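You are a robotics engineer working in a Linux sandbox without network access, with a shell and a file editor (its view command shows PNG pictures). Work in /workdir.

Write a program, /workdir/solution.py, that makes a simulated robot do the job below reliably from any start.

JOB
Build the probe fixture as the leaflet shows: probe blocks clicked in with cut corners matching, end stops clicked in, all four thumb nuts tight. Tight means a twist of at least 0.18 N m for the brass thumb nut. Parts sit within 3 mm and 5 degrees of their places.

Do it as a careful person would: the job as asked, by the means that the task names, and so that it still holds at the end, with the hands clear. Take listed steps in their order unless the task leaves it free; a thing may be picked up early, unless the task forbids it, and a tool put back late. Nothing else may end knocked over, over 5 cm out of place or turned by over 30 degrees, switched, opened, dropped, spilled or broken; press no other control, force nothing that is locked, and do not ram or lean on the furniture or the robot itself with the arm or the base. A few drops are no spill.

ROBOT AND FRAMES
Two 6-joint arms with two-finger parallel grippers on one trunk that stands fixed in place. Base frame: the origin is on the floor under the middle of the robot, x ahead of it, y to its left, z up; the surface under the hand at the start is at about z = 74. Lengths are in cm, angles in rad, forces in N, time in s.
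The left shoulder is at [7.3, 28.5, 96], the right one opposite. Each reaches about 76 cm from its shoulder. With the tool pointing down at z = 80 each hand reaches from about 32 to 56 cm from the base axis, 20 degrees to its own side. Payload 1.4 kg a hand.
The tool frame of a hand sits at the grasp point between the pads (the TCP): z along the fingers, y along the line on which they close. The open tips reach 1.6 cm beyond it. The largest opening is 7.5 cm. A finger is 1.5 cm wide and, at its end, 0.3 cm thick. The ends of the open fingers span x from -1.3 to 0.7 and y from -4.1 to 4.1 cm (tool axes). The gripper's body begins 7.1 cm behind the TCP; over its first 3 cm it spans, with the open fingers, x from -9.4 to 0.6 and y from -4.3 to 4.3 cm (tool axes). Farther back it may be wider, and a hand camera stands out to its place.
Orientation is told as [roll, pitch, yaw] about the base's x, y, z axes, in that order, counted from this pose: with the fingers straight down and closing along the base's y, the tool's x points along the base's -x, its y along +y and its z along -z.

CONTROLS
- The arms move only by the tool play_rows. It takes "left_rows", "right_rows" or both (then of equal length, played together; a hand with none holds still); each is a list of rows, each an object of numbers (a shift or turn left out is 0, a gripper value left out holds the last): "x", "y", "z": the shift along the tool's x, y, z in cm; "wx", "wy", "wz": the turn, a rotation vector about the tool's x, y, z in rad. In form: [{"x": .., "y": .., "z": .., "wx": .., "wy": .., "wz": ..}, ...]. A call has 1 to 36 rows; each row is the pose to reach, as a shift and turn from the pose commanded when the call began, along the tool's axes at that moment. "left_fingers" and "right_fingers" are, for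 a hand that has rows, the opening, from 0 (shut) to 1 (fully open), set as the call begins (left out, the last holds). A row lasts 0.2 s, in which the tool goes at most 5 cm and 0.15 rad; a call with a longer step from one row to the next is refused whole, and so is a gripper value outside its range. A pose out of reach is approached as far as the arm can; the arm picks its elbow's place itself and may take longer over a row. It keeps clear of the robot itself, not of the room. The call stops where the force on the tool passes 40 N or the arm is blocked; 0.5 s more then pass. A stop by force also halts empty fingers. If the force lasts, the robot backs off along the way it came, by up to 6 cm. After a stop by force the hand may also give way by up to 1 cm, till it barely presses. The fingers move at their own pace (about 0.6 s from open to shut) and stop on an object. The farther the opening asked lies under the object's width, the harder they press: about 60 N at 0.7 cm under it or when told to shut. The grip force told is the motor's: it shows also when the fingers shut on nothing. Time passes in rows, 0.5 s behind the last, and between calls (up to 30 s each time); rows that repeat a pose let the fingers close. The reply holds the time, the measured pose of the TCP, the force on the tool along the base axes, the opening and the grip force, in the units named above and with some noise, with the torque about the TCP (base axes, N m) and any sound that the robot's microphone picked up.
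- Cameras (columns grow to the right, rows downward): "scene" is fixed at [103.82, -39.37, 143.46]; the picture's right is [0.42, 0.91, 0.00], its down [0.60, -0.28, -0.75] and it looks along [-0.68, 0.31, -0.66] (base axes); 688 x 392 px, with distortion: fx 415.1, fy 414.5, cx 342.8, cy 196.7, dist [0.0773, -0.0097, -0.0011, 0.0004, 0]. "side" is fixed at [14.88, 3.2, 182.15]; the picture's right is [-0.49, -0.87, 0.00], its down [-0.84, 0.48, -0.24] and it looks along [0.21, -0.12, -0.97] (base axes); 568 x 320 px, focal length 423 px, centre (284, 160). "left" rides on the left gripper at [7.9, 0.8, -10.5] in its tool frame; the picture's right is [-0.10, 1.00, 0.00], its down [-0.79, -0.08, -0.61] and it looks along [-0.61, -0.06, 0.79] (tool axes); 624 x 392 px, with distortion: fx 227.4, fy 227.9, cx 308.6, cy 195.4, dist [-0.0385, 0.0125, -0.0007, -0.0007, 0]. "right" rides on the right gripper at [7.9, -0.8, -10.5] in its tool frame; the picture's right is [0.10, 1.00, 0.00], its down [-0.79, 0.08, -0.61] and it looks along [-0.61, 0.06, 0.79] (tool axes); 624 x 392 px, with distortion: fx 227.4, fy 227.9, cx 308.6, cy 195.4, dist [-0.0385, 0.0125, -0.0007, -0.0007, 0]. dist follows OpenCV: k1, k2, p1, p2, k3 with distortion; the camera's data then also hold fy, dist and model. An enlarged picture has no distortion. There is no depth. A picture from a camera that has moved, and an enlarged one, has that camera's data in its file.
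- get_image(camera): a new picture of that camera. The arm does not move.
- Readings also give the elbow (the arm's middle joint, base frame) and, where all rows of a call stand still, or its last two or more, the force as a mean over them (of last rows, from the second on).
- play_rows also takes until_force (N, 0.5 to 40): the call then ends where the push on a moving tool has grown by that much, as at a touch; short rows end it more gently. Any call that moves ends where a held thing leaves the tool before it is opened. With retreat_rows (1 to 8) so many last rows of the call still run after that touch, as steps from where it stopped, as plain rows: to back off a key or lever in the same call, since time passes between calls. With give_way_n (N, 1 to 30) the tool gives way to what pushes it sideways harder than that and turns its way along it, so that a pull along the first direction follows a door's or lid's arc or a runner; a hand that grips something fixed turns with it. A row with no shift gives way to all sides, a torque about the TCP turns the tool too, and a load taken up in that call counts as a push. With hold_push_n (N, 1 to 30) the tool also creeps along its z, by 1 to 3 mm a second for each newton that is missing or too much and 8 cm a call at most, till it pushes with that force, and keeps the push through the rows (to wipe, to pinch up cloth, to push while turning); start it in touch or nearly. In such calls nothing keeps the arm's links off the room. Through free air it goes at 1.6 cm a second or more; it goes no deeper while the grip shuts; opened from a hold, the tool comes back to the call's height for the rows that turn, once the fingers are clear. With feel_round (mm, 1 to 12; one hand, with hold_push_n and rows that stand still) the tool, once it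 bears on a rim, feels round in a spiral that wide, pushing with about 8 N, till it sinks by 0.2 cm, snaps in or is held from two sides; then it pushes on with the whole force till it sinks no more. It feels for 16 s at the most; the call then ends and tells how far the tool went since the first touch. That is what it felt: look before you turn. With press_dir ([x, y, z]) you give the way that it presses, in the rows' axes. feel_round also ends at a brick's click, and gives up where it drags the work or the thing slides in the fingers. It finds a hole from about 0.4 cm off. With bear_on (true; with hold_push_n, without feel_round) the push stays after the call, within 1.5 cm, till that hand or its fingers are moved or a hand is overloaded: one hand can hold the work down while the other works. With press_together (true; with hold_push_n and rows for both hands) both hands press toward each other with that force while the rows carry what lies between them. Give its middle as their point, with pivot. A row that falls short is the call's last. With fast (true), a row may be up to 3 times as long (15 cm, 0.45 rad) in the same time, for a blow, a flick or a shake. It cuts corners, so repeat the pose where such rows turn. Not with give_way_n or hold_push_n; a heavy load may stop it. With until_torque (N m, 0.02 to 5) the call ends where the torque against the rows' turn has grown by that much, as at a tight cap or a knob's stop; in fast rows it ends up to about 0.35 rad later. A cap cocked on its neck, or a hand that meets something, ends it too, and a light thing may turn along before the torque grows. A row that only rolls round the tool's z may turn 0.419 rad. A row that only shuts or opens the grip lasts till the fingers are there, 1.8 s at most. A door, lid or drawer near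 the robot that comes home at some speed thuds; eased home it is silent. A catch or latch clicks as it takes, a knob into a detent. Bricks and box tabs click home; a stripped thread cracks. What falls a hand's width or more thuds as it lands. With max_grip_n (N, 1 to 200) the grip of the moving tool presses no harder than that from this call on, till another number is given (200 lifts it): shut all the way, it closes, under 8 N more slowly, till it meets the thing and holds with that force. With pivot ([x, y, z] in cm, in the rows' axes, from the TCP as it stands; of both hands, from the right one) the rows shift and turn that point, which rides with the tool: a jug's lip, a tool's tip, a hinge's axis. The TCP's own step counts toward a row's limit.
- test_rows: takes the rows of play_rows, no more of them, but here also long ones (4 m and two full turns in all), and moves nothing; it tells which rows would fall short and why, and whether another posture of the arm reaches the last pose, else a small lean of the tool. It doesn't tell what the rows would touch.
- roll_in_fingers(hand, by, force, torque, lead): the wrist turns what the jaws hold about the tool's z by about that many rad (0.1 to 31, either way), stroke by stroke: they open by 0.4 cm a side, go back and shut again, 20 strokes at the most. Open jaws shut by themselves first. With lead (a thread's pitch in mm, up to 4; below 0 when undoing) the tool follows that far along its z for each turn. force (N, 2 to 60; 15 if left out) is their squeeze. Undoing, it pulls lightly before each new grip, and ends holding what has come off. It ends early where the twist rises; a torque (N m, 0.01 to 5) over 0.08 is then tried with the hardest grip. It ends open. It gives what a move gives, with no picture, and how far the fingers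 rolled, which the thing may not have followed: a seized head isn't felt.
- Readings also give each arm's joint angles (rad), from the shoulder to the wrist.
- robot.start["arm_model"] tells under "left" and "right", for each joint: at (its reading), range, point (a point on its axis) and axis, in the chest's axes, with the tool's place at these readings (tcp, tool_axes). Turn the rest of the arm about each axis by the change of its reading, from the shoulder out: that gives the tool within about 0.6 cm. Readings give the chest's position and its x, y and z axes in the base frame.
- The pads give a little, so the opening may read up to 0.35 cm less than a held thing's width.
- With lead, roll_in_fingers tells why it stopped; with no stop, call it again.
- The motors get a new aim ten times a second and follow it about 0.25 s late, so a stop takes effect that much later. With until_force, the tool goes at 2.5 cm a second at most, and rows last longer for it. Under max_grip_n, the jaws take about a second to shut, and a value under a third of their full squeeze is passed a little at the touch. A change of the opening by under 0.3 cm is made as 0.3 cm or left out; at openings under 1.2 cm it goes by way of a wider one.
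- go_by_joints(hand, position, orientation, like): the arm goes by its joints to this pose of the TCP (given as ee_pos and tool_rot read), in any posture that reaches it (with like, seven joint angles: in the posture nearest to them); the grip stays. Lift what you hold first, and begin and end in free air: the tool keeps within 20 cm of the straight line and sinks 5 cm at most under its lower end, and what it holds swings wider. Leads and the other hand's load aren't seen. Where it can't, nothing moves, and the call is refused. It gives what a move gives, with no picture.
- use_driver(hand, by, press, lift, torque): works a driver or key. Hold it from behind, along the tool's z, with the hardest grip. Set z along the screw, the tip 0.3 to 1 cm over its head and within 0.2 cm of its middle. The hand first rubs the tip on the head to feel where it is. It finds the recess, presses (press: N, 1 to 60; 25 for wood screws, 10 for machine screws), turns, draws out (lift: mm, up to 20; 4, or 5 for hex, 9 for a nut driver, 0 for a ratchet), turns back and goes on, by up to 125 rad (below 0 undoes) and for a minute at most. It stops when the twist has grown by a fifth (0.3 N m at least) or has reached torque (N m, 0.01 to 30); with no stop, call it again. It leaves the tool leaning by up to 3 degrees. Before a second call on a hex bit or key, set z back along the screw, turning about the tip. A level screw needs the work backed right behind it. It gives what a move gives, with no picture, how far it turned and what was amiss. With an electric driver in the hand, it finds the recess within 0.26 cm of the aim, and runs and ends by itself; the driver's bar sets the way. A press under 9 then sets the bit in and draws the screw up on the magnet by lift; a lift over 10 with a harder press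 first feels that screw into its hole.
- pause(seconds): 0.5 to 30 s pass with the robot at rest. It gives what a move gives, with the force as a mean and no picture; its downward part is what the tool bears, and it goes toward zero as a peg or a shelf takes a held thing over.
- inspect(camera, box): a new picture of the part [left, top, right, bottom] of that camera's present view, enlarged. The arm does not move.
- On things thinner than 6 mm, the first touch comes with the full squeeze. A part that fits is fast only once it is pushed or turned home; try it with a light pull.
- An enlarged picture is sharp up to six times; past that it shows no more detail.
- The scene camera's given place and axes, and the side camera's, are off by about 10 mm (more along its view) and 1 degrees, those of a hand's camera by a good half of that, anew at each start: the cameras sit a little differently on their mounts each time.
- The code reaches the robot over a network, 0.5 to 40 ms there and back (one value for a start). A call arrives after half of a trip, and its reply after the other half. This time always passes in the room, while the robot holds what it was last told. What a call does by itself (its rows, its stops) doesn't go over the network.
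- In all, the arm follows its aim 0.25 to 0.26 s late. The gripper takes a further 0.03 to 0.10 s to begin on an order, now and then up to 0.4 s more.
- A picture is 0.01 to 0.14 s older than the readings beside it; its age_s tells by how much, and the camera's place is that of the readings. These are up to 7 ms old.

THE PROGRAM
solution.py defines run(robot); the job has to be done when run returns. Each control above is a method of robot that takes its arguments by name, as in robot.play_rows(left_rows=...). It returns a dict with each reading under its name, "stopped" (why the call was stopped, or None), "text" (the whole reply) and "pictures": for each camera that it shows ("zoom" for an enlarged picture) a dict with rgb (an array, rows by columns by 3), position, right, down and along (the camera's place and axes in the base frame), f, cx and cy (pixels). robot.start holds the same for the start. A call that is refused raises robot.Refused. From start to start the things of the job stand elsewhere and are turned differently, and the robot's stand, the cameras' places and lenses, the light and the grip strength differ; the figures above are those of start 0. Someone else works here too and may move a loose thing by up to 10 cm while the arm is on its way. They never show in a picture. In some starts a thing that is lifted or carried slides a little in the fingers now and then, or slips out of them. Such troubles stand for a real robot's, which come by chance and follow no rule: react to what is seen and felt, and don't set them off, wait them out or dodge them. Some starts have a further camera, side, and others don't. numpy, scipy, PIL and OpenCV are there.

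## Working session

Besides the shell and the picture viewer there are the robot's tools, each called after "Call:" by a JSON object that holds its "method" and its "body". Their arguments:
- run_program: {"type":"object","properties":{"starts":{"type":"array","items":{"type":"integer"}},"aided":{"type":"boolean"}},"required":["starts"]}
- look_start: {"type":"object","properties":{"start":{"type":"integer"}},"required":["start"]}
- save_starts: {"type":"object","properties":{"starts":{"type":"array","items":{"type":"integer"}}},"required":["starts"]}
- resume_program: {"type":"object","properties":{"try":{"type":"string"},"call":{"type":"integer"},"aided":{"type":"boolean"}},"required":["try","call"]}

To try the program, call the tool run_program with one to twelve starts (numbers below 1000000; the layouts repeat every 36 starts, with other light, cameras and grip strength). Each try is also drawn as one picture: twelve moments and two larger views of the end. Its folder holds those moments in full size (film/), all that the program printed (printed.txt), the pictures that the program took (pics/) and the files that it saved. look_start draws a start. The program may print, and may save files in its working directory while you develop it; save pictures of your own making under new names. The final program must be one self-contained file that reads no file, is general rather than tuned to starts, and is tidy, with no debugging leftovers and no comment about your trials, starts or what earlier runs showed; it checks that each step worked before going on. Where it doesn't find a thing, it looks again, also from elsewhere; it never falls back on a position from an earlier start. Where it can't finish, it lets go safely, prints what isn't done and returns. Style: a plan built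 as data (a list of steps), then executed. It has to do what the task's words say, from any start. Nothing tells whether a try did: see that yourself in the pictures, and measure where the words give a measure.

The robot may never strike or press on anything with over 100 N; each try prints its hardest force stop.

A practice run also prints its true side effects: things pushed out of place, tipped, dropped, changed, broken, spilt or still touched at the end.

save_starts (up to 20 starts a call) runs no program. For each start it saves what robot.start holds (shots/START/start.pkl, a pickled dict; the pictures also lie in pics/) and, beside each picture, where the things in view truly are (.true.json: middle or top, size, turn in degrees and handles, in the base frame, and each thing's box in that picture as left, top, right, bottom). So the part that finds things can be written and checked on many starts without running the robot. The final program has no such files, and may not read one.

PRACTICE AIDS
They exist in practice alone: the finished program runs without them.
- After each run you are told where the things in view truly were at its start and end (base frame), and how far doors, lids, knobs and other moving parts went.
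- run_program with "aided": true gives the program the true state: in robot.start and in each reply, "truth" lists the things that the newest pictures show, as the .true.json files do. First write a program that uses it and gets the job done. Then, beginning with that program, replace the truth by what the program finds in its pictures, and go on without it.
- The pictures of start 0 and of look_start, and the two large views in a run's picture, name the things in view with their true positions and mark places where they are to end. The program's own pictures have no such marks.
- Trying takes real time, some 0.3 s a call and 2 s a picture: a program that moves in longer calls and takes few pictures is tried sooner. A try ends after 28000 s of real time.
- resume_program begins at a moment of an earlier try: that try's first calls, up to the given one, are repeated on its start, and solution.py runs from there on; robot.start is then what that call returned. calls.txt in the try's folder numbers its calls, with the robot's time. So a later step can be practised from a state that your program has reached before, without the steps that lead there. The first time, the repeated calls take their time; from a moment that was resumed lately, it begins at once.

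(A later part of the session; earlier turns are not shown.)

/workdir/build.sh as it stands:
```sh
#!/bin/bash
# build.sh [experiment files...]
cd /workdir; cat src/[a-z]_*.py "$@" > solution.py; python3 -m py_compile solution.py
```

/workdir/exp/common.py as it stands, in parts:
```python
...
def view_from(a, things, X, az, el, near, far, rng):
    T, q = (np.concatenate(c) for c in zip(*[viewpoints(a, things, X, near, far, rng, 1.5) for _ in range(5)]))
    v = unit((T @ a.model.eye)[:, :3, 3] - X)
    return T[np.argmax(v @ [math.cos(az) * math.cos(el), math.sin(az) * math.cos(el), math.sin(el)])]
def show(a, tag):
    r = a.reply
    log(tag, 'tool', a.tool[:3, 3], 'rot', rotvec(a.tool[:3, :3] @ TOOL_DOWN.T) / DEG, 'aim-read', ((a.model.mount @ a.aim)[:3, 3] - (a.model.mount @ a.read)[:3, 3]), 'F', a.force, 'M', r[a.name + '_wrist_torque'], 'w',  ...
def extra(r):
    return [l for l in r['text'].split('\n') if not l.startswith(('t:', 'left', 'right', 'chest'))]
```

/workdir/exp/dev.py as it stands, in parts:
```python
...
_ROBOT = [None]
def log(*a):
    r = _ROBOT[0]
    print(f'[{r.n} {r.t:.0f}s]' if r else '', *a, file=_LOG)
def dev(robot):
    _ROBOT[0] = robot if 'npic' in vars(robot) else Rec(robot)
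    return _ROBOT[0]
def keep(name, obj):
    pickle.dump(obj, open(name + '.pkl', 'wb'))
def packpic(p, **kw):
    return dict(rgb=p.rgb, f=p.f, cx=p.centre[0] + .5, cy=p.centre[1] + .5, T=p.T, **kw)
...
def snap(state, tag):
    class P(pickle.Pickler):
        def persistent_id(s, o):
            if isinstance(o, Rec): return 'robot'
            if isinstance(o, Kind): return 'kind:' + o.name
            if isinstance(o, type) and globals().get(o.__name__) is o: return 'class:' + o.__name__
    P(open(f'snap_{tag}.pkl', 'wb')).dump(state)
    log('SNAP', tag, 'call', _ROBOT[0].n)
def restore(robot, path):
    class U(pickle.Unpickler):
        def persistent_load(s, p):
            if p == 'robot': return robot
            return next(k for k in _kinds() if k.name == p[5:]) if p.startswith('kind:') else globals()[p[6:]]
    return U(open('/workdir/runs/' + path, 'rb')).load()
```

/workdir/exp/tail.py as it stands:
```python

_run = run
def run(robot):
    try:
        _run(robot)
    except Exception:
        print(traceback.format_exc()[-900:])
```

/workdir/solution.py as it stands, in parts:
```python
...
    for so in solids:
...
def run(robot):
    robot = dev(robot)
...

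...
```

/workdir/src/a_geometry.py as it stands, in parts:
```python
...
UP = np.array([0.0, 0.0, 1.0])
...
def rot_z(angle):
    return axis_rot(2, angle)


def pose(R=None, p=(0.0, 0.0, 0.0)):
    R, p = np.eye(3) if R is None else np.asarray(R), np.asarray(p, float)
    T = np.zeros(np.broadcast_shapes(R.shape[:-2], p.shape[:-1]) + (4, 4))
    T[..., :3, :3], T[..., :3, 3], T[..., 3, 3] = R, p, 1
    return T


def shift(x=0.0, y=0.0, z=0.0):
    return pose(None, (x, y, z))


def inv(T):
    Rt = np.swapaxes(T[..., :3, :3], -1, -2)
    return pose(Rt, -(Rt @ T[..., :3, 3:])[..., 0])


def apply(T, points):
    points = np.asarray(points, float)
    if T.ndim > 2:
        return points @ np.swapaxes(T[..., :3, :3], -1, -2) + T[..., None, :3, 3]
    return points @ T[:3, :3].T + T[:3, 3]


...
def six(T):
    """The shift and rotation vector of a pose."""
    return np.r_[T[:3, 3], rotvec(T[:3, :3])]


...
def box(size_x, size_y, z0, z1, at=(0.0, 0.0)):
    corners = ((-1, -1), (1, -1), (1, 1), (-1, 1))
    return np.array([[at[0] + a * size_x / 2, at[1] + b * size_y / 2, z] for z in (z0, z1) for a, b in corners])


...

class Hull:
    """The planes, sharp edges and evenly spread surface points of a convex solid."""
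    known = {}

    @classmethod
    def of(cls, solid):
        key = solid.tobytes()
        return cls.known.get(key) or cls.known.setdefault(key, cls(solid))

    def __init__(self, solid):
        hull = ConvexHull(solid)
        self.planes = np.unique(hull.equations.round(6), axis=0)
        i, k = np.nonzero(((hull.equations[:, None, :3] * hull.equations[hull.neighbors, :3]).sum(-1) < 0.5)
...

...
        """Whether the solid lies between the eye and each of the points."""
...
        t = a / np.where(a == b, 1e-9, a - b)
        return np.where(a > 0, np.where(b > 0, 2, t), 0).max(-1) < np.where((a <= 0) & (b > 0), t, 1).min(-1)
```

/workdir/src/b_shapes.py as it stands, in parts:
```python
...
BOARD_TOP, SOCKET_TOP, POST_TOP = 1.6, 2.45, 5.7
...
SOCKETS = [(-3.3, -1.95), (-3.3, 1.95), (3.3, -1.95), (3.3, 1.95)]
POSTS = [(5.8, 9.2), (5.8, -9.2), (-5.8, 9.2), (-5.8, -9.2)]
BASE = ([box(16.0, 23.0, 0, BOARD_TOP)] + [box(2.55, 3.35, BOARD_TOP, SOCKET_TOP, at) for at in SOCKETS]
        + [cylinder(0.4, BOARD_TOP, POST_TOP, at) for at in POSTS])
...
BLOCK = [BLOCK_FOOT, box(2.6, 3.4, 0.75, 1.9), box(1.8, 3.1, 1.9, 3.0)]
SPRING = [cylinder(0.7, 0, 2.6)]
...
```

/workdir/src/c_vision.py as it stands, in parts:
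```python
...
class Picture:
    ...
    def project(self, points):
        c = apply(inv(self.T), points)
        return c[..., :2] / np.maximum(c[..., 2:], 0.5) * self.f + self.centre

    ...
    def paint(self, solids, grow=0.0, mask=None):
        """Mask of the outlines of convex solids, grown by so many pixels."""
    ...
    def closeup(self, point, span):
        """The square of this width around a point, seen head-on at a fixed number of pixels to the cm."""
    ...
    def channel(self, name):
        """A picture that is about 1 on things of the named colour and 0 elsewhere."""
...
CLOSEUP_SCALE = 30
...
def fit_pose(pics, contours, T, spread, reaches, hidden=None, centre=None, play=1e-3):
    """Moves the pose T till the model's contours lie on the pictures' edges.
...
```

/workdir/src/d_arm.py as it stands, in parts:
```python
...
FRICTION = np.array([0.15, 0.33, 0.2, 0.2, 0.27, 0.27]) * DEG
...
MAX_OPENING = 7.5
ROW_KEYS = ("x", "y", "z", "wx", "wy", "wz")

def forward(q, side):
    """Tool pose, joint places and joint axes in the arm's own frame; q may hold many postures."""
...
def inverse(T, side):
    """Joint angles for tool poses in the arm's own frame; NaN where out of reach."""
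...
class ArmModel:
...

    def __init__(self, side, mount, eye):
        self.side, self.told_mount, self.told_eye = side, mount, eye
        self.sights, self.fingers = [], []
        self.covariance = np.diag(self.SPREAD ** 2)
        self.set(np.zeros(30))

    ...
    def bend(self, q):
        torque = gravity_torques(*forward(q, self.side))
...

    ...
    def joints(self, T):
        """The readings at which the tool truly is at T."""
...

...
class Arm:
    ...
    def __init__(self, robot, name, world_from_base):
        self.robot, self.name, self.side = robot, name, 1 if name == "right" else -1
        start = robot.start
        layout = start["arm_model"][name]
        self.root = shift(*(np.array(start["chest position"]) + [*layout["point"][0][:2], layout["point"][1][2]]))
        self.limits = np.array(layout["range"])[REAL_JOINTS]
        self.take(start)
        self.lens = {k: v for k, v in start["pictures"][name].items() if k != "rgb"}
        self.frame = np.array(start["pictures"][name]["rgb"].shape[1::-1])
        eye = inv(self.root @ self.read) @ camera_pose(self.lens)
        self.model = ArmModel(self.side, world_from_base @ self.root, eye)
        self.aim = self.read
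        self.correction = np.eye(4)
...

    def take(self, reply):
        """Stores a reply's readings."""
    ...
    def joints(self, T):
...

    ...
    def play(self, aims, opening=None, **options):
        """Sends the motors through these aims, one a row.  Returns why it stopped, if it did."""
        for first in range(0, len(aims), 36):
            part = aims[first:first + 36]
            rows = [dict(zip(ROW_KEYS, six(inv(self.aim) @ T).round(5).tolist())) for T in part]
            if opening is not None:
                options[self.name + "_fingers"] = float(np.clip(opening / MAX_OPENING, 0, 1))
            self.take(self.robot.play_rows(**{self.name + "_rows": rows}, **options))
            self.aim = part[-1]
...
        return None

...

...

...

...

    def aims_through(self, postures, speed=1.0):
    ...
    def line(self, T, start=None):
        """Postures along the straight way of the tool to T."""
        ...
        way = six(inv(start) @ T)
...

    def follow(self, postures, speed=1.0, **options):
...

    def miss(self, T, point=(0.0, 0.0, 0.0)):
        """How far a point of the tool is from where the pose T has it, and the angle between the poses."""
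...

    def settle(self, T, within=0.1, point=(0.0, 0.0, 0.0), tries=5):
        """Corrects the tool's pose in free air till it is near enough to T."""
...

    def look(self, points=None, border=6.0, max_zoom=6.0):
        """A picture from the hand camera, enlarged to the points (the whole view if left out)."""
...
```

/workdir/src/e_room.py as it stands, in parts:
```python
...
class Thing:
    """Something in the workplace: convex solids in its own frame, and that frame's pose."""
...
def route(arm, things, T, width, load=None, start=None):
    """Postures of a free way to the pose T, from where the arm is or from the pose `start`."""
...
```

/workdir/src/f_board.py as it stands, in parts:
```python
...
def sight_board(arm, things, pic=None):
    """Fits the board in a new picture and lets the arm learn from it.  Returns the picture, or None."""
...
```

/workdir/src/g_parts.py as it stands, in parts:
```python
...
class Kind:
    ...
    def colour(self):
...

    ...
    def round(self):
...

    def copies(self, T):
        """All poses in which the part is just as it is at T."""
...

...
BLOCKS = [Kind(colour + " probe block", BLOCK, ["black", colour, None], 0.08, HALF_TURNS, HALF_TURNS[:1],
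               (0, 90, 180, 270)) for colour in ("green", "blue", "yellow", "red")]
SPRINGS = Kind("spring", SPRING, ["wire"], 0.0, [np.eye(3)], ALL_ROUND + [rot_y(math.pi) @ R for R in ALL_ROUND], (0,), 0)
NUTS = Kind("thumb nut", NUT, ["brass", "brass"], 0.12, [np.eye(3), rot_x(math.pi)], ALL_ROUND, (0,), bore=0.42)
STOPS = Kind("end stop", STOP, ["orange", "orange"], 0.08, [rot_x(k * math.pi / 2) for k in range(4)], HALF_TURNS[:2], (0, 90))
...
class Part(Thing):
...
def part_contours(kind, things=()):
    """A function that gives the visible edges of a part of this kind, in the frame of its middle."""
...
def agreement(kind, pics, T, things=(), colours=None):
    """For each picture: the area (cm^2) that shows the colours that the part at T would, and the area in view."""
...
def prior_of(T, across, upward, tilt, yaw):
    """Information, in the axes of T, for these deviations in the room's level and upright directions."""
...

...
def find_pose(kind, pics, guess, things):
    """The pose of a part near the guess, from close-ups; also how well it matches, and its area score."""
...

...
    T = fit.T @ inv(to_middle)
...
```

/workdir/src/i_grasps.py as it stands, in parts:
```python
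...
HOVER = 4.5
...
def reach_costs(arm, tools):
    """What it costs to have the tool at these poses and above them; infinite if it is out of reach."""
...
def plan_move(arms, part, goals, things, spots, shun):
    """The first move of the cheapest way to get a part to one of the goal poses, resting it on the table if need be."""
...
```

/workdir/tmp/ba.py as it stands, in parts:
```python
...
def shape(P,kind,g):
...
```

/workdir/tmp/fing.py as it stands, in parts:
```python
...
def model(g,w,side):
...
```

```bash
cd /workdir
python3 - <<'E'
p='src/d_arm.py';s=open(p).read()
s=s.replace('''MAX_OPENING = 7.5
''','''STIFFNESS = np.array([80.0, 80.0, 80.0, 10.0, 10.0, 10.0])  # of the joints' springs, N m per rad
MAX_OPENING = 7.5
''')
s=s.replace('''            if self.reply["stopped"] or "hold_push_n" in options:
                self.aim = self.read
                return self.reply["stopped"]
        return None
''','''            self.heard += self.reply["text"].count("click")
            stopped = self.reply["stopped"]
            if stopped or "hold_push_n" in options:
                log("stopped", stopped)
                self.relax()
                return stopped
        return None

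    def relax(self):
        """Makes the pose that the arm has its aim, so that it presses on nothing."""
        self.aim, name = self.read, self.name
        self.take(self.robot.go_by_joints(hand=name, position=self.reply[name + "_ee_pos"],
                                          orientation=self.reply[name + "_tool_rot"], like=self.reply[name + "_joint angles"]))

    def grip(self, opening, rows=1, **options):
        self.play([self.aim] * rows, opening, **options)

    def lead_for(self, q, force, point, twist=(0.0, 0.0, 0.0)):
        """How far the joints' aims must lie beyond q for the tool to exert a force (N) at a point, and a twist (N m)."""
        _, places, axes = forward(q + self.model.bend(q), self.side)
        mount = self.correction @ self.model.mount
        moments = np.cross(point - apply(mount, places), force) / 100 + twist
        return (axes @ mount[:3, :3].T * moments).sum(-1) / STIFFNESS

    def strain(self, q, rows=3, hold=1, **options):
        """Moves the joints' aims straight to q, wherever the joints themselves are held."""
        now = inverse(self.aim, self.side)
        steps = np.abs(q - now) @ [0.6, 0.6, 0.6, 1, 1, 1] / 0.1
        way = np.linspace(now, q, int(max(rows, steps + 1)) + 1)[1:]
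        return self.play(forward(np.r_[way, [q] * hold] if hold else way, self.side)[0], **options)
''')
s=s.replace('''        self.correction = np.eye(4)

    def take''','''        self.correction = np.eye(4)
        self.heard = 0

    def take''')
s=s.replace('''    def __init__(self, side, mount, eye):
        self.side, self.told_mount, self.told_eye = side, mount, eye''','''    def __init__(self, side, mount, eye):
        self.side, self.told_mount, self.told_eye = side, mount, eye''')
open(p,'w').write(s)

p='src/a_geometry.py';s=open(p).read()
s=s.replace('''    def hides(self, eye, points):
        """Whether the solid lies between the eye and each of the points."""
        a = points @ self.planes[:, :3].T + self.planes[:, 3] + 0.015
        b = self.planes[:, :3] @ eye + self.planes[:, 3] + 0.015''','''    def hides(self, eye, points, grow=-0.015):
        """Whether the solid lies between the eye and each of the points."""
        a = points @ self.planes[:, :3].T + self.planes[:, 3] - grow
        b = self.planes[:, :3] @ eye + self.planes[:, 3] - grow''')
s=s.replace("\n\n\n\nclass Hull","\n\n\nclass Hull")
open(p,'w').write(s)

p='src/g_parts.py';s=open(p).read()
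s+='''

def track(kind, pic, T, things, prior, reach):
    """Refits a part's pose in one close-up, within `reach` of T.  Also tells how much of it shows its colour."""
    to_middle = shift(*kind.middle)
    value = ((pic.channel(kind.colour) - 0.5) * (pic.hidden == 0)).astype(np.float32)
    mask = pic.paint([apply(T, s) for s, colour in zip(kind.solids, kind.colours) if colour == kind.colour])
    n = int(reach * CLOSEUP_SCALE)
    match = cv2.matchTemplate(np.pad(value, n), mask.astype(np.float32), cv2.TM_CCORR) / CLOSEUP_SCALE ** 2
    away = np.arange(-n, n + 1) / CLOSEUP_SCALE
    u, v = cv2.minMaxLoc(match - 0.3 * (away ** 2 + away[:, None] ** 2))[3]
    start = shift(*pic.T[:3, :2] @ away[[u, v]]) @ T @ to_middle
    fit = fit_pose([pic], part_contours(kind, things), start, prior, (7, 5, 3, 2.5, 2.5), centre=T @ to_middle)
    T = fit.T @ inv(to_middle)
    area, seen = agreement(kind, [pic], T, things, [kind.colour])[0]
    return T, fit, area / max(seen, 0.3)
'''
open(p,'w').write(s)
E
cat > exp/x2.py <<'E'

def kind_of(n):
    return next((b for b in BLOCKS if b.name == n), None) or (SPRINGS if 'spring' in n else NUTS if 'nut' in n else STOPS)
PICS = []
def pic_out(pic, tag, solids=()):
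    im = pic.rgb.copy()
    for so in solids:
        cv2.polylines(im, [cv2.convexHull((np.clip(pic.project(so), -3000, 3000) * 16).astype(np.int32))], True, (255, 0, 255), 1, cv2.LINE_AA, 4)
    cv2.putText(im, tag, (4, 16), 0, .5, (0, 0, 0), 3); cv2.putText(im, tag, (4, 16), 0, .5, (255, 255, 0), 1)
    cv2.imwrite(f'v{_ROBOT[0].n:04d}_{len(PICS)}.png', im[..., ::-1]); PICS.append(packpic(pic, tag=tag)); keep('pics', PICS)
def examine0(L, a, t):
    kind = kind_of(t['name']); c = np.array(t['centre']); X = apply(a.model.mount @ inv(a.root), c); X[2] = c[2] - 74
    crops = []
    for az, el in [(2.4, 1.1), (-2.2, .6)]:
        a.follow(route(a, L.things, view_from(a, L.things, X, az, el, 16, 22, L.rng), 7.5))
        crops.append(a.look(X + box(7, 7, -2, 2)).closeup(X, 9))
    T, fit, score, fill = find_pose(kind, crops, X, L.things[:1])
    log('found', kind.name, six(T), fit.matched, fill)
    return Part(kind.name, kind.solids, T, kind=kind)
def pick0(L, a, part, goals, things):
    mv = plan_move([a], part, goals, things, [], lambda a, T: np.zeros(T.shape[:2]))
    log('move', mv.cost, mv.opening, six(mv.hold))
    kind = part.kind; T = mv.start @ mv.hold
    a.correction = np.eye(4)
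    a.follow(route(a, L.things, shift(z=HOVER) @ T, 7.5), opening=mv.opening)
    crop = a.look(part.middle + box(5, 5, -2, 2)).closeup(part.middle, 7)
    P, fit, fill = track(kind, crop, mv.start, [], prior_of(mv.start, .5, .3, .01, .03), 1.0)
    log('hover', (P - mv.start)[:3, 3], fit.matched, fill); pic_out(crop, 'hover', [apply(P, s) for s in kind.solids])
    T = P @ mv.hold
    a.follow(a.line(T), .5); a.settle(T, .12); log('miss', a.miss(T))
    a.grip(0, max_grip_n=8 if kind is SPRINGS else 200); show(a, 'gripped')
    hand = inv(a.tool) @ P
    a.follow(a.line(shift(z=HOVER) @ a.tool), .6); show(a, 'lifted')
    hand[1, 3] = inv(mv.hold)[1, 3]
    return in_hand0(a, kind, hand)
def in_hand0(a, kind, hand):
    T = a.tool @ hand; X = apply(T, kind.middle)
    crop = a.look(X + box(4, 4, -2, 2)).closeup(X, 7)
    R = np.kron(np.eye(2), hand[:3, :3]); prior = R.T @ np.diag(1 / np.square([.25, .05, .25, .01, .07, .01])) @ R
    P, fit, fill = track(kind, crop, T, [], prior, .6)
    new = inv(a.tool) @ P
    log('in hand', six(new @ inv(hand)) * [1, 1, 1, 57, 57, 57], 'mid', apply(new, kind.middle), fit.matched, fill); pic_out(crop, 'hand', [apply(P, s) for s in kind.solids])
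    return new
def sight0(L, a):
    pic = sight_board(a, L.things, a.look())
    if pic: a.correction = pic.T @ inv(a.camera); pic_out(pic, 'sight', BASE)
def part_now(a, hand, goal, tag):
    d = six(inv(goal) @ a.tool @ hand) * [10, 10, 10, 57, 57, 57]
    log(tag, d.round(1), 'F', a.force, 'w', a.width, extra(a.reply))
def run(robot):
    robot = dev(robot)
    L = restore(robot, '015_start0/snap_cal.pkl')
    a = L.arms['right']; a.heard = 0
    t = next(t for t in L.truth if 'blue' in t['name'])
    part = examine0(L, a, t); kind = part.kind
    goal = shift(*SOCKETS[1], 1.7)
    tray = Thing('pocket', [box(2.9, 3.7, -.8, .7)], part.T)
    hand = pick0(L, a, part, kind.copies(goal), L.things[:3] + [tray])
    load = apply(hand, kind.corners)
    T = goal @ inv(hand)
    a.follow(route(a, L.things, shift(z=HOVER) @ T, a.width, load)); sight0(L, a)
    hand = in_hand0(a, kind, hand); T = goal @ inv(hand)
    a.follow(a.line(shift(z=1.2) @ T), .5); sight0(L, a); a.settle(shift(z=1.2) @ T, .07); part_now(a, hand, goal, 'above')
    pic_out(a.look(goal[:3, 3] + box(5, 5, 0, 3)), 'above', BASE[1:5])
    snap((L, hand), 'above')
    q0 = a.joints(shift(z=.6) @ T)
    a.follow(a.line(shift(z=.4) @ T), .3); part_now(a, hand, goal, 'down')
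    for f in (2, 4, 7, 10, 14, 18, 22, 26, 30):
        a.strain(a.q + a.lead_for(a.q, -UP * f, goal[:3, 3] + UP), 2); part_now(a, hand, goal, f'F {f}')
        if f == 4: pic_out(a.look(goal[:3, 3] + box(5, 5, 0, 3)), 'f4', BASE[1:5])
    a.strain(a.q + a.lead_for(a.q, -UP * 1, goal[:3, 3] + UP), 4); a.strain(a.q, 1); part_now(a, hand, goal, 'relaxed')
    sight0(L, a); part_now(a, hand, goal, 'sighted'); hand = in_hand0(a, kind, hand); part_now(a, hand, goal, 'refit')
    a.grip(3.6); a.follow(a.line(shift(z=5) @ a.tool), .6)
    pic_out(a.look(box(12, 10, 1.6, 4)), 'end', [apply(goal, s) for s in BLOCK])
    snap(L, 'blue')
E
cat > show.py <<'E'
#!/usr/bin/env python3
"""show.py [rundir] [from] [to] [cols] [scale]: tiles the v*.png of a run into tmp/a.png"""
import sys,glob,os,cv2,numpy as np
a=sys.argv[1:]
d=sorted(glob.glob('/workdir/runs/*'))[-1] if not a or a[0]=='-' else glob.glob('/workdir/runs/'+a[0]+'*')[0]
lo,hi,cols,sc=(int(a[1]) if len(a)>1 else 0),(int(a[2]) if len(a)>2 else 99999),(int(a[3]) if len(a)>3 else 3),(float(a[4]) if len(a)>4 else 1)
fs=[f for f in sorted(glob.glob(d+'/v*.png')) if lo<=int(os.path.basename(f)[1:5])<=hi][:30]
if os.path.exists('/workdir/tmp/a.png'):os.remove('/workdir/tmp/a.png')
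H=int(388*sc);ims=[cv2.imread(f) for f in fs];ims=[cv2.resize(i,(int(i.shape[1]*H/i.shape[0]),H),interpolation=cv2.INTER_AREA if H<i.shape[0] else cv2.INTER_CUBIC) for i in ims]
W=int(624*sc)*cols;rows=[];x=W
for i in ims:
    if x+i.shape[1]>W:rows.append(np.zeros((H,W,3),np.uint8));x=0
    rows[-1][:,x:x+i.shape[1]]=i;x+=i.shape[1]
cv2.imwrite('/workdir/tmp/a.png',np.vstack(rows));print(d,[os.path.basename(f)[1:5] for f in fs])
E
chmod +x show.py; ./build.sh exp/dev.py exp/common.py exp/x2.py exp/tail.py
```

```text
(no output)
```

Call:
{"method": "resume_program", "body": {"try": "runs/015_start0", "call": 25}}

```text
start 0: the program ran to its end; ended at 93 s after 40 calls; force stops 0; side effects: none; picture: runs/016_start0/film.png
truly, at the start (base frame, cm): white floating plate middle [39.6, 25.0, 75.3], turned -63.0 degrees; steel spring middle [62.4, -28.6, 75.3], turned -47.0 degrees; steel spring middle [34.8, -46.9, 75.3], turned -90.0 degrees; steel spring middle [27.0, -29.8, 75.3], turned -58.0 degrees; steel spring middle [29.6, -7.1, 75.3], turned 8.0 degrees; red probe block middle [51.4, -29.9, 76.3], turned -88.0 degrees; yellow probe block middle [26.4, -14.2, 75.5], turned -8.0 degrees; blue probe block middle [51.2, -24.4, 76.3], turned -88.0 degrees; green probe block middle [63.9, -33.4, 75.5], turned -159.0 degrees; brass thumb nut middle [36.3, -17.7, 75.7], turned -98.0 degrees; orange end stop middle [45.3, -19.1, 75.8], turned -88.0 degrees; brass thumb nut middle [35.0, -24.8, 75.7], turned -88.0 degrees; orange end stop middle [45.4, -24.6, 75.8], turned -88.0 degrees; brass thumb nut middle [38.3, -29.9, 75.7], turned -40.0 degrees; orange end stop middle [45.6, -30.1, 75.8], turned -88.0 degrees; brass thumb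 nut middle [41.3, -50.2, 75.0], turned -41.0 degrees
truly, at the end (base frame, cm): white floating plate middle [39.6, 25.0, 75.3], turned -63.0 degrees; steel spring middle [62.4, -28.6, 75.3], turned -47.0 degrees; steel spring middle [34.8, -46.9, 75.3], turned -90.0 degrees; steel spring middle [27.0, -29.8, 75.3], turned -58.0 degrees; steel spring middle [29.6, -7.1, 75.3], turned 8.0 degrees; red probe block middle [51.4, -29.9, 76.3], turned -88.0 degrees; yellow probe block middle [26.4, -14.2, 75.5], turned -8.0 degrees; blue probe block middle [41.6, 0.2, 78.0], turned 92.0 degrees; green probe block middle [63.9, -33.4, 75.5], turned -159.0 degrees; brass thumb nut middle [36.3, -17.7, 75.7], turned -98.0 degrees; orange end stop middle [45.3, -19.1, 75.8], turned -88.0 degrees; brass thumb nut middle [35.0, -24.8, 75.7], turned -88.0 degrees; orange end stop middle [45.4, -24.6, 75.8], turned -88.0 degrees; brass thumb nut middle [38.3, -29.9, 75.7], turned -40.0 degrees; orange end stop middle [45.6, -30.1, 75.8], turned -88.0 degrees; brass thumb nut middle [41.3, -50.2, 75.0], turned -41.0 degrees
```

```bash
cd /workdir && cat $(ls -d runs/* | tail -1)/log.txt | tail -52; ./show.py - 0 999 3 0.8
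```

```text
[4 50s] found blue probe block [  6.1  -22.34   1.04   0.     0.01  -3.11] 0.5944055944055944 0.8711433145486293
[4 50s] move 0.476741600026344 4.4 [-0.   -0.05  2.88  2.22 -2.22 -0.  ]
[6 59s] hover [ 0.17 -0.05 -0.12] 0.8984375 0.9374558270297494
[8 61s] miss (array([-0.1 , -0.02, -0.12]), np.float64(0.0030299492556364353))
[9 62s] gripped tool [  6.22 -22.4    3.69] rot [  0.37   0.23 -88.67] aim-read [-0.19 -0.01 -0.55] F [-3.72  0.24  1.23] M [-0.04, -0.03, -0.01] w 2.51 59.9 stop None []
[10 64s] lifted tool [  6.03 -22.36   7.93] rot [  0.19   0.39 -88.66] aim-read [ 0.29 -0.14  0.59] F [-0.1 -0.4 -1. ] M [-0.04, -0.02, 0.0] w 2.51 60.2 stop None []
[11 64s] in hand [ 0.09 -0.    0.   -0.04 -0.25  0.08] mid [ 0.08 -0.    1.44] 0.8505747126436781 0.8835605171848142
[13 71s] board right 0.11 0.91 165 [-0.4  1.   1.7  0.  -0.1  0.2]
[14 71s] in hand [ 0.01 -0.   -0.01  0.05  0.17 -0.08] mid [ 0.09 -0.    1.44] 0.7954545454545454 0.8453992047059181
[16 73s] board right 0.1 0.91 174 [ 0.5  0.2  0.1 -0.   0.1 -0.1]
[21 76s] above [ 0.8 -0.4 11.9  0.1 -0.  -0.1] F [-1.2 -0.5 -1.3] w 2.51 []
[22 76s] SNAP above call 22
[23 78s] down [ 0.6  1.1  8.5  0.  -0.2 -0.2] F [1.5 1.6 3. ] w 2.51 []
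[24 79s] F 2 [ 0.4  1.   8.4  0.  -0.1 -0.1] F [-0.1 -0.3  2.1] w 2.51 []
[25 80s] F 4 [ 0.6  1.1  8.   0.2 -0.2 -0.2] F [1.5 2.  3.9] w 2.51 []
[27 81s] F 7 [-0.4  2.2  7.4  0.5 -0.2 -0.1] F [4.5 3.7 7.1] w 2.51 []
[28 82s] F 10 [-0.9  2.4  6.7  0.5 -0.1 -0. ] F [-0.3 -1.1 10.4] w 2.51 []
[29 84s] F 14 [-1.5  3.   5.6  0.9 -0.1  0.1] F [-3.1 -5.2 12. ] w 2.51 []
[30 85s] F 18 [-1.4  2.8  5.   1.1  0.   0.1] F [ 1.8  2.  18.5] w 2.51 []
[31 86s] F 22 [-2.3  2.9  4.   1.2 -0.1  0. ] F [ 1.2  0.4 21. ] w 2.51 []
[32 87s] F 26 [-3.4  2.5  2.5  1.3  0.   0. ] F [ 1.1 -0.4 25.2] w 2.51 []
[33 88s] F 30 [-4.4  2.1  1.1  1.3  0.1  0. ] F [ 0.5 -1.  27.5] w 2.51 []
[35 90s] relaxed [-0.8  2.   8.8  1.2 -0.9 -0.2] F [ 0.8  0.2 -0.4] w 2.51 []
[36 90s] board right 0.09 0.89 177 [-0.1 -0.   0.5 -0.   0.  -0.1]
[36 90s] sighted [-0.7  2.   8.4  1.2 -0.9 -0.1] F [ 0.8  0.2 -0.4] w 2.51 []
[37 90s] in hand [ 0.04 -0.01 -0.05 -0.01  0.11  0.09] mid [ 0.13 -0.01  1.39] 0.7931034482758621 0.854556175258766
[37 90s] refit [-0.7  1.6  8.9  1.1 -0.9 -0.2] F [ 0.8  0.2 -0.4] w 2.51 []
[40 93s] SNAP blue call 40
/workdir/runs/016_start0 ['0006', '0011', '0013', '0014', '0016', '0022', '0026', '0036', '0037', '0040']
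```

View /workdir/tmp/a.png

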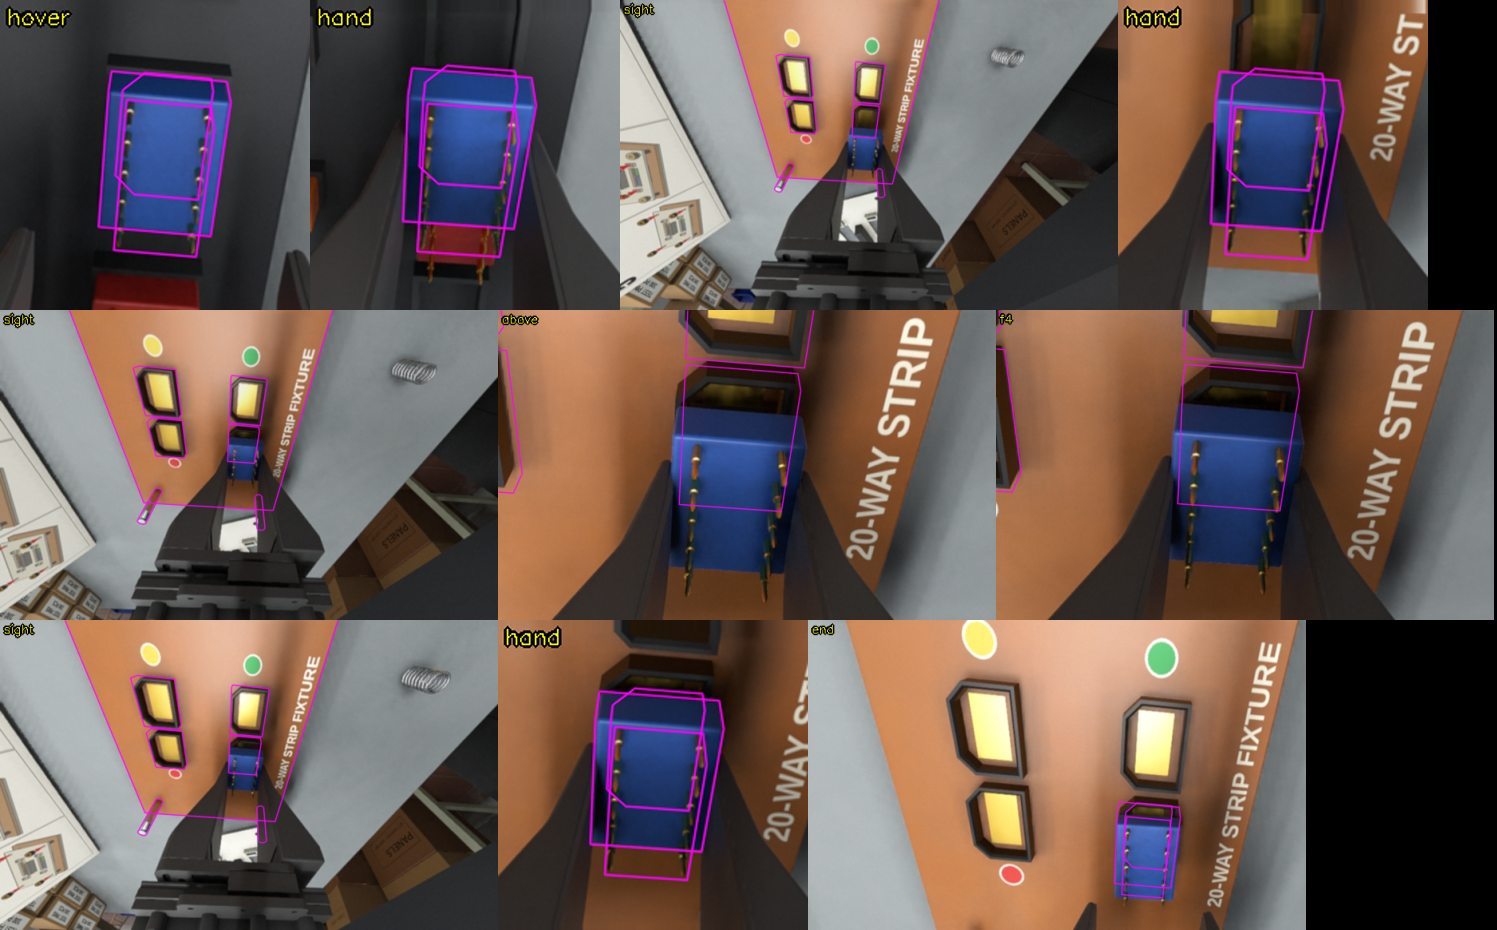

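```bash
cd /workdir && python3 - <<'E'
s=open('exp/x2.py').read()
i=s.index('def run(robot)')
open('exp/lab.py','w').write(s[:i]+'''
def bring0(L, a, kind, hand, goal, above):
    if kind.round:
        T = kind.copies(goal)[:24] @ inv(hand); goal = kind.copies(goal)[np.argmin(reach_costs(a, T) + .3 * np.abs(np.nan_to_num(a.joints(T)) - a.q).max(-1))]
    T = goal @ inv(hand)
    a.follow(route(a, L.things, shift(z=HOVER) @ T, a.width, apply(hand, kind.corners))); sight0(L, a)
    hand = in_hand0(a, kind, hand); T = goal @ inv(hand)
    a.follow(a.line(shift(z=above) @ T), .5); sight0(L, a); a.settle(shift(z=above) @ T, .07); part_now(a, hand, goal, 'above')
    return hand, goal
''')
E
cat > exp/x3.py <<'E'

def run(robot):
    robot = dev(robot)
    L = restore(robot, '015_start0/snap_cal.pkl')
    a = L.arms['right']; a.heard = 0
    part = examine0(L, a, next(t for t in L.truth if 'blue' in t['name'])); kind = part.kind
    if part.T[0, 0] < 0: part.T = part.T @ pose(rot_z(math.pi))
    goal = shift(*SOCKETS[1], 1.7)
    hand = pick0(L, a, part, kind.copies(goal), L.things[:3] + [Thing('pocket', [box(2.9, 3.7, -.8, .7)], part.T)])
    hand, goal = bring0(L, a, kind, hand, goal, 1.2); T = goal @ inv(hand)
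    snap((L, hand), 'above')
    a.follow(a.line(shift(z=.2) @ T), .3); part_now(a, hand, goal, 'down')
    for f in (2, 4, 7, 10, 14, 18, 22, 26, 30):
        a.strain(a.q + a.lead_for(a.q, -UP * f, goal[:3, 3] + UP), 2); part_now(a, hand, goal, f'F {f}')
        if f == 4: pic_out(a.look(goal[:3, 3] + box(5, 5, 0, 3)), 'f4', BASE[1:5])
    a.strain(a.q + a.lead_for(a.q, -UP * 1, goal[:3, 3] + UP), 4); a.strain(a.q, 1); part_now(a, hand, goal, 'relaxed')
    sight0(L, a); part_now(a, hand, goal, 'sighted'); hand = in_hand0(a, kind, hand); part_now(a, hand, goal, 'refit')
    a.grip(3.6); a.follow(a.line(shift(z=5) @ a.tool), .6); a.grip(7.5)
    pic_out(a.look(box(12, 10, 1.6, 4)), 'end', [apply(goal, s) for s in BLOCK])
    L.things.append(Thing('blue', BLOCK, goal))
    snap(L, 'blue')
    part = examine0(L, a, [t for t in L.truth if 'spring' in t['name']][3]); kind = part.kind
    goal = shift(*POSTS[3], POST_TOP)
    hand = pick0(L, a, part, kind.copies(shift(*POSTS[3], 2)), L.things[:3])
    hand, goal = bring0(L, a, kind, hand, goal, .5); T = goal @ inv(hand)
    pic_out(a.look(goal[:3, 3] + box(3, 3, -2, 3)), 'above', BASE[5:])
    for z in (-.5, -1.5, -3.8):
        a.follow(a.line(shift(z=z) @ T), .4); part_now(a, hand, goal, f'down {z}')
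    a.grip(2.6); a.follow(a.line(shift(z=6) @ a.tool), .6); a.grip(7.5)
    pic_out(a.look(box(3, 3, 1.6, 6, POSTS[3])), 'spring', [apply(shift(*POSTS[3], 1.6), s) for s in SPRING])
    snap(L, 'spring')
    part = examine0(L, a, [t for t in L.truth if 'nut' in t['name']][0]); kind = part.kind
    goal = shift(*POSTS[1], POST_TOP)
    hand = pick0(L, a, part, kind.copies(shift(*POSTS[1], 5.4)), L.things[:3] + [Thing('tray', [box(8, 8, -.7, 0)], part.T)])
    hand, goal = bring0(L, a, kind, hand, goal, .5); T = goal @ inv(hand)
    snap((L, hand, goal), 'nut')
    a.follow(a.line(shift(z=-.5) @ T), .3); part_now(a, hand, goal, 'down')
    for f in (2, 4, 1):
        a.strain(a.q + a.lead_for(a.q, -UP * f, goal[:3, 3] + UP), 2); part_now(a, hand, goal, f'F {f}')
    sight0(L, a); part_now(a, hand, goal, 'sighted')
    pic_out(a.look(goal[:3, 3] + box(3, 3, -2, 3)), 'on post', BASE[5:])
    for k in range(3):
        r = robot.roll_in_fingers(hand='right', by=20, force=15, torque=.3, lead=1.25); a.take(r); a.relax(); log(extra(r)); part_now(a, hand, goal, 'rolled')
        pic_out(a.look(goal[:3, 3] + box(3, 3, -2, 3)), 'rolled', BASE[5:])
E
./build.sh exp/dev.py exp/common.py exp/lab.py exp/x3.py exp/tail.py
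```

```text
(no output)
```

Call:
{"method": "resume_program", "body": {"try": "runs/015_start0", "call": 25}}

```text
start 0: the program ran to its end; ended at 353 s after 102 calls; force stops 0; side effects: fix base is still touched; fix nut1 is still touched; picture: runs/017_start0/film.png
truly, at the start (base frame, cm): white floating plate middle [39.6, 25.0, 75.3], turned -63.0 degrees; steel spring middle [62.4, -28.6, 75.3], turned -47.0 degrees; steel spring middle [34.8, -46.9, 75.3], turned -90.0 degrees; steel spring middle [27.0, -29.8, 75.3], turned -58.0 degrees; steel spring middle [29.6, -7.1, 75.3], turned 8.0 degrees; red probe block middle [51.4, -29.9, 76.3], turned -88.0 degrees; yellow probe block middle [26.4, -14.2, 75.5], turned -8.0 degrees; blue probe block middle [51.2, -24.4, 76.3], turned -88.0 degrees; green probe block middle [63.9, -33.4, 75.5], turned -159.0 degrees; brass thumb nut middle [36.3, -17.7, 75.7], turned -98.0 degrees; orange end stop middle [45.3, -19.1, 75.8], turned -88.0 degrees; brass thumb nut middle [35.0, -24.8, 75.7], turned -88.0 degrees; orange end stop middle [45.4, -24.6, 75.8], turned -88.0 degrees; brass thumb nut middle [38.3, -29.9, 75.7], turned -40.0 degrees; orange end stop middle [45.6, -30.1, 75.8], turned -88.0 degrees; brass thumb nut middle [41.3, -50.2, 75.0], turned -41.0 degrees
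truly, at the end (base frame, cm): white floating plate middle [39.6, 25.0, 75.3], turned -63.0 degrees; steel spring middle [62.4, -28.6, 75.3], turned -47.0 degrees; steel spring middle [34.8, -46.9, 75.3], turned -90.0 degrees; steel spring middle [27.0, -29.8, 75.3], turned -58.0 degrees; steel spring middle [39.5, -11.4, 77.1], turned -9.0 degrees; red probe block middle [51.4, -29.9, 76.3], turned -88.0 degrees; yellow probe block middle [26.4, -14.2, 75.5], turned -8.0 degrees; blue probe block middle [41.8, -0.2, 77.4], turned -89.0 degrees; green probe block middle [63.9, -33.4, 75.5], turned -159.0 degrees; brass thumb nut middle [51.0, -11.3, 80.7], turned -175.0 degrees; orange end stop middle [45.3, -19.1, 75.8], turned -88.0 degrees; brass thumb nut middle [35.0, -24.8, 75.7], turned -88.0 degrees; orange end stop middle [45.4, -24.6, 75.8], turned -88.0 degrees; brass thumb nut middle [38.3, -29.9, 75.7], turned -40.0 degrees; orange end stop middle [45.6, -30.1, 75.8], turned -88.0 degrees; brass thumb nut middle [41.3, -50.2, 75.0], turned -41.0 degrees
```

```bash
cd /workdir && cat $(ls -d runs/* | tail -1)/log.txt | grep -v board; ./show.py - 20 999 4 0.6
```

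```text
[4 50s] found blue probe block [  6.12 -22.63   1.12  -0.     0.    -3.11] 0.4342105263157895 0.8460611453997182
[4 50s] move 0.45752511313071037 5.2 [-0.05  0.    2.88  0.    3.14  0.  ]
[6 55s] hover [ 0.09  0.29 -0.08] 0.8214285714285714 0.913400570916296
[10 59s] miss (array([-0.04, -0.01,  0.16]), np.float64(0.0036723960958112336))
[11 61s] gripped tool [  5.93 -22.33   4.12] rot [0.16 0.47 1.22] aim-read [ 0.14 -0.03  0.17] F [-0.15 -0.01 -0.08] M [0.03, -0.04, 0.0] w 3.3 60.2 stop None []
[12 62s] lifted tool [  5.8  -22.36   8.53] rot [0.21 0.74 1.22] aim-read [ 0.23 -0.07  0.43] F [ 0.1 -0.1  0.4] M [-0.02, -0.02, -0.01] w 3.3 59.9 stop None []
[13 62s] in hand [ 0.04  0.01 -0.09 -0.07 -0.17  0.38] mid [-0.25  0.02  1.66] 0.7029702970297029 0.8568298077723333
[16 65s] in hand [ 0.05 -0.02  0.08  0.08 -3.39  0.01] mid [-0.3  -0.01  1.73] 0.7415730337078652 0.7941902918249455
[23 70s] above [-1.7 -1.3  7.6 -0.1  0.3  0. ] F [-6.2 -4.4  0.1] w 3.3 []
[23 70s] SNAP above call 23
[24 72s] down [-1.5  1.6  3.8  0.2  0.1  0.2] F [ 2.   0.8 -0.2] w 3.3 []
[25 73s] F 2 [-1.2  1.3  2.6  0.3 -0.1  0.2] F [2.2 1.3 2.1] w 3.3 []
[26 74s] F 4 [-1.5  2.2  2.4  0.3 -0.3  0.3] F [4.8 4.7 2.8] w 3.3 []
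[28 75s] F 7 [-1.2  1.6  0.7  0.3 -0.6  0.4] F [0.9 1.1 6.1] w 3.3 []
[29 76s] F 10 [-1.2  1.5  0.2  0.3 -0.8  0.4] F [2.  1.3 8.4] w 3.3 []
[30 77s] F 14 [-1.5  1.  -1.9  0.2 -1.1  0.3] F [ 1.8  2.1 14.1] w 3.3 ['heard: snap']
[31 78s] F 18 [-2.   1.2 -3.1 -0.  -1.4  0.4] F [-1.8 -2.7 16.9] w 3.3 []
[32 80s] F 22 [-2.4  1.3 -3.8 -0.  -1.4  0.5] F [ 1.1  0.8 21.5] w 3.3 []
[33 81s] F 26 [-2.8  1.9 -4.9 -0.  -1.4  0.5] F [-1.1 -0.8 25.9] w 3.3 []
[34 82s] F 30 [-4.4  0.8 -6.7 -0.4 -1.1  0.7] F [-0.7 -2.1 28.8] w 3.3 []
[36 84s] relaxed [-2.8  2.4  1.   0.2 -1.4  0.5] F [1.3 1.2 0. ] w 3.3 []
[37 84s] sighted [-1.6  0.5  0.6  0.1 -1.2  0.3] F [1.3 1.2 0. ] w 3.3 []
[38 84s] in hand [ 0.02 -0.02 -0.07 -0.    0.36  0.  ] mid [-0.27 -0.03  1.66] 0.62 0.7886354671611516
[38 84s] refit [-1.9  0.3  1.3  0.1 -0.8  0.3] F [1.3 1.2 0. ] w 3.3 []
[42 88s] SNAP blue call 42
[46 94s] found spring [-15.51  -5.07  -0.22  -0.     0.     0.02] 0.3150684931506849 0.6801397111471396
[46 94s] move 0.701093050107173 3.2 [ 0.62  0.    2.45 -0.   -3.01 -0.  ]
[48 106s] hover [ 0.15 -0.09 -0.05] 0.20833333333333334 0.32915161668119297
[49 108s] miss (array([-0.05, -0.01,  0.11]), np.float64(0.0021091397681600003))
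[50 110s] gripped tool [-15.96  -4.82   2.21] rot [ -9.65   2.16 151.04] aim-read [-0.03 -0.19 -0.29] F [-0.52 -0.54  1.12] M [0.0, 0.01, -0.02] w 1.35 7.7 stop None []
[51 112s] lifted tool [-15.97  -4.96   6.62] rot [ -9.6    2.26 151.32] aim-read [0.14 0.22 0.33] F [ 0.3  0.8 -0.4] M [-0.01, 0.03, 0.0] w 1.35 7.9 stop None []
[52 112s] in hand [-0.1   0.01 -0.08 -0.01 -1.34 -0.  ] mid [0.4  0.   1.18] 0.0 0.6238156007698347
[55 114s] in hand [ 0.09  0.02  0.05  0.   -3.02 -0.  ] mid [0.43 0.02 1.26] 0.3333333333333333 0.67659811587368
[59 117s] above [ 0.5 -0.4  4.6  0.  -0.1  0.2] F [ 0.9  0.8 -0.6] w 1.35 []
[61 118s] down -0.5 [ 0.   0.  -5.5  0.   0.2 -0.2] F [ 0.4 -0.2  0.5] w 1.35 []
[62 119s] down -1.5 [  0.2   1.4 -15.4  -0.1  -0.1   0.1] F [1.3 0.2 0.9] w 1.35 []
[63 120s] down -3.8 [ -0.5   1.1 -38.5  -0.1   0.2   0.1] F [-0.1 -0.6  0.2] w 1.35 []
[67 124s] SNAP spring call 67
[71 135s] found thumb nut [ -8.72 -15.92   0.65   0.    -0.     0.02] 0.8149779735682819 0.9126293251324703
[71 135s] move 1.2415556218016364 4.36 [-0.05  0.    2.12  0.    3.14  0.  ]
[73 140s] hover [-0.22  0.14  0.27] 0.87 0.8445864062523671
[74 142s] miss (array([-0.06, -0.01,  0.04]), np.float64(0.005408752991339722))
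[75 143s] gripped tool [ -9.1  -15.76   3.03] rot [-0.35 -0.42  0.94] aim-read [-0.09 -0.08 -0.26] F [ 0.15 -0.51  0.72] M [0.04, -0.04, 0.01] w 2.48 60.0 stop None []
[76 144s] lifted tool [ -9.22 -15.82   7.47] rot [-0.29 -0.15  0.93] aim-read [0.27 0.   0.31] F [-2.  -1.2 -1.7] M [-0.02, -0.06, 0.0] w 2.48 60.3 stop None []
[77 144s] in hand [ 0.03 -0.    0.12  0.   -1.54  0.01] mid [-0.13 -0.01  0.74] 0.6197183098591549 0.9621232446014134
[80 147s] in hand [-0.02 -0.    0.03  0.08 -0.06  0.01] mid [-0.14 -0.01  0.78] 0.5138888888888888 0.9311867569750311
[87 152s] above [-1.2 -1.6  4.  -0.1  0.   0.3] F [-0.3 -1.5 -0.4] w 2.48 []
[87 152s] SNAP nut call 87
[88 154s] down [ 0.  -0.1  0.8  0.1  0.3 -0. ] F [1.9 0.9 4.8] w 2.44 []
[89 155s] F 2 [ 0.2 -0.5  1.1  0.   0.1  0. ] F [-1.1 -0.3  1.8] w 2.44 []
[90 156s] F 4 [-1.  -1.2  0.2 -0.1  0.   0.2] F [-7.9 -1.7  2.8] w 2.44 []
[91 157s] F 1 [-1.4 -0.1  1.3  0.3  0.1  0.1] F [5.3 1.4 1.3] w 2.44 []
[92 157s] sighted [-0.3  0.   1.6  0.4  0.2  0.1] F [5.3 1.4 1.3] w 2.44 []
[95 214s] ['fingers rolled: 0.052', 'strokes: 3', 'stopped: the arm has no room for the strokes']
[95 214s] rolled [ -0.5  -1.4 -20.   -2.5   0.2 -40.5] F [-0.4  0.6 -0.3] w 2.38 []
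[98 289s] ['fingers rolled: 0.052', 'strokes: 3']
[98 289s] rolled [  3.6  -2.9 -32.   -3.3   0.9 -41.4] F [-0.8  0.9 -0.2] w 7.49 []
[101 353s] ['fingers rolled: 0.035', 'strokes: 2', 'stopped: the grip shut on nothing']
[101 353s] rolled [  2.7  -2.2 -44.2  -3.3   1.  -39.7] F [-8.5 -0.7  1.4] w 2.05 []
/workdir/runs/017_start0 ['0027', '0037', '0038', '0042', '0048', '0052', '0054', '0055', '0057', '0060', '0067', '0073', '0077', '0079', '0080', '0082', '0092', '0093', '0096', '0099', '0102']
```

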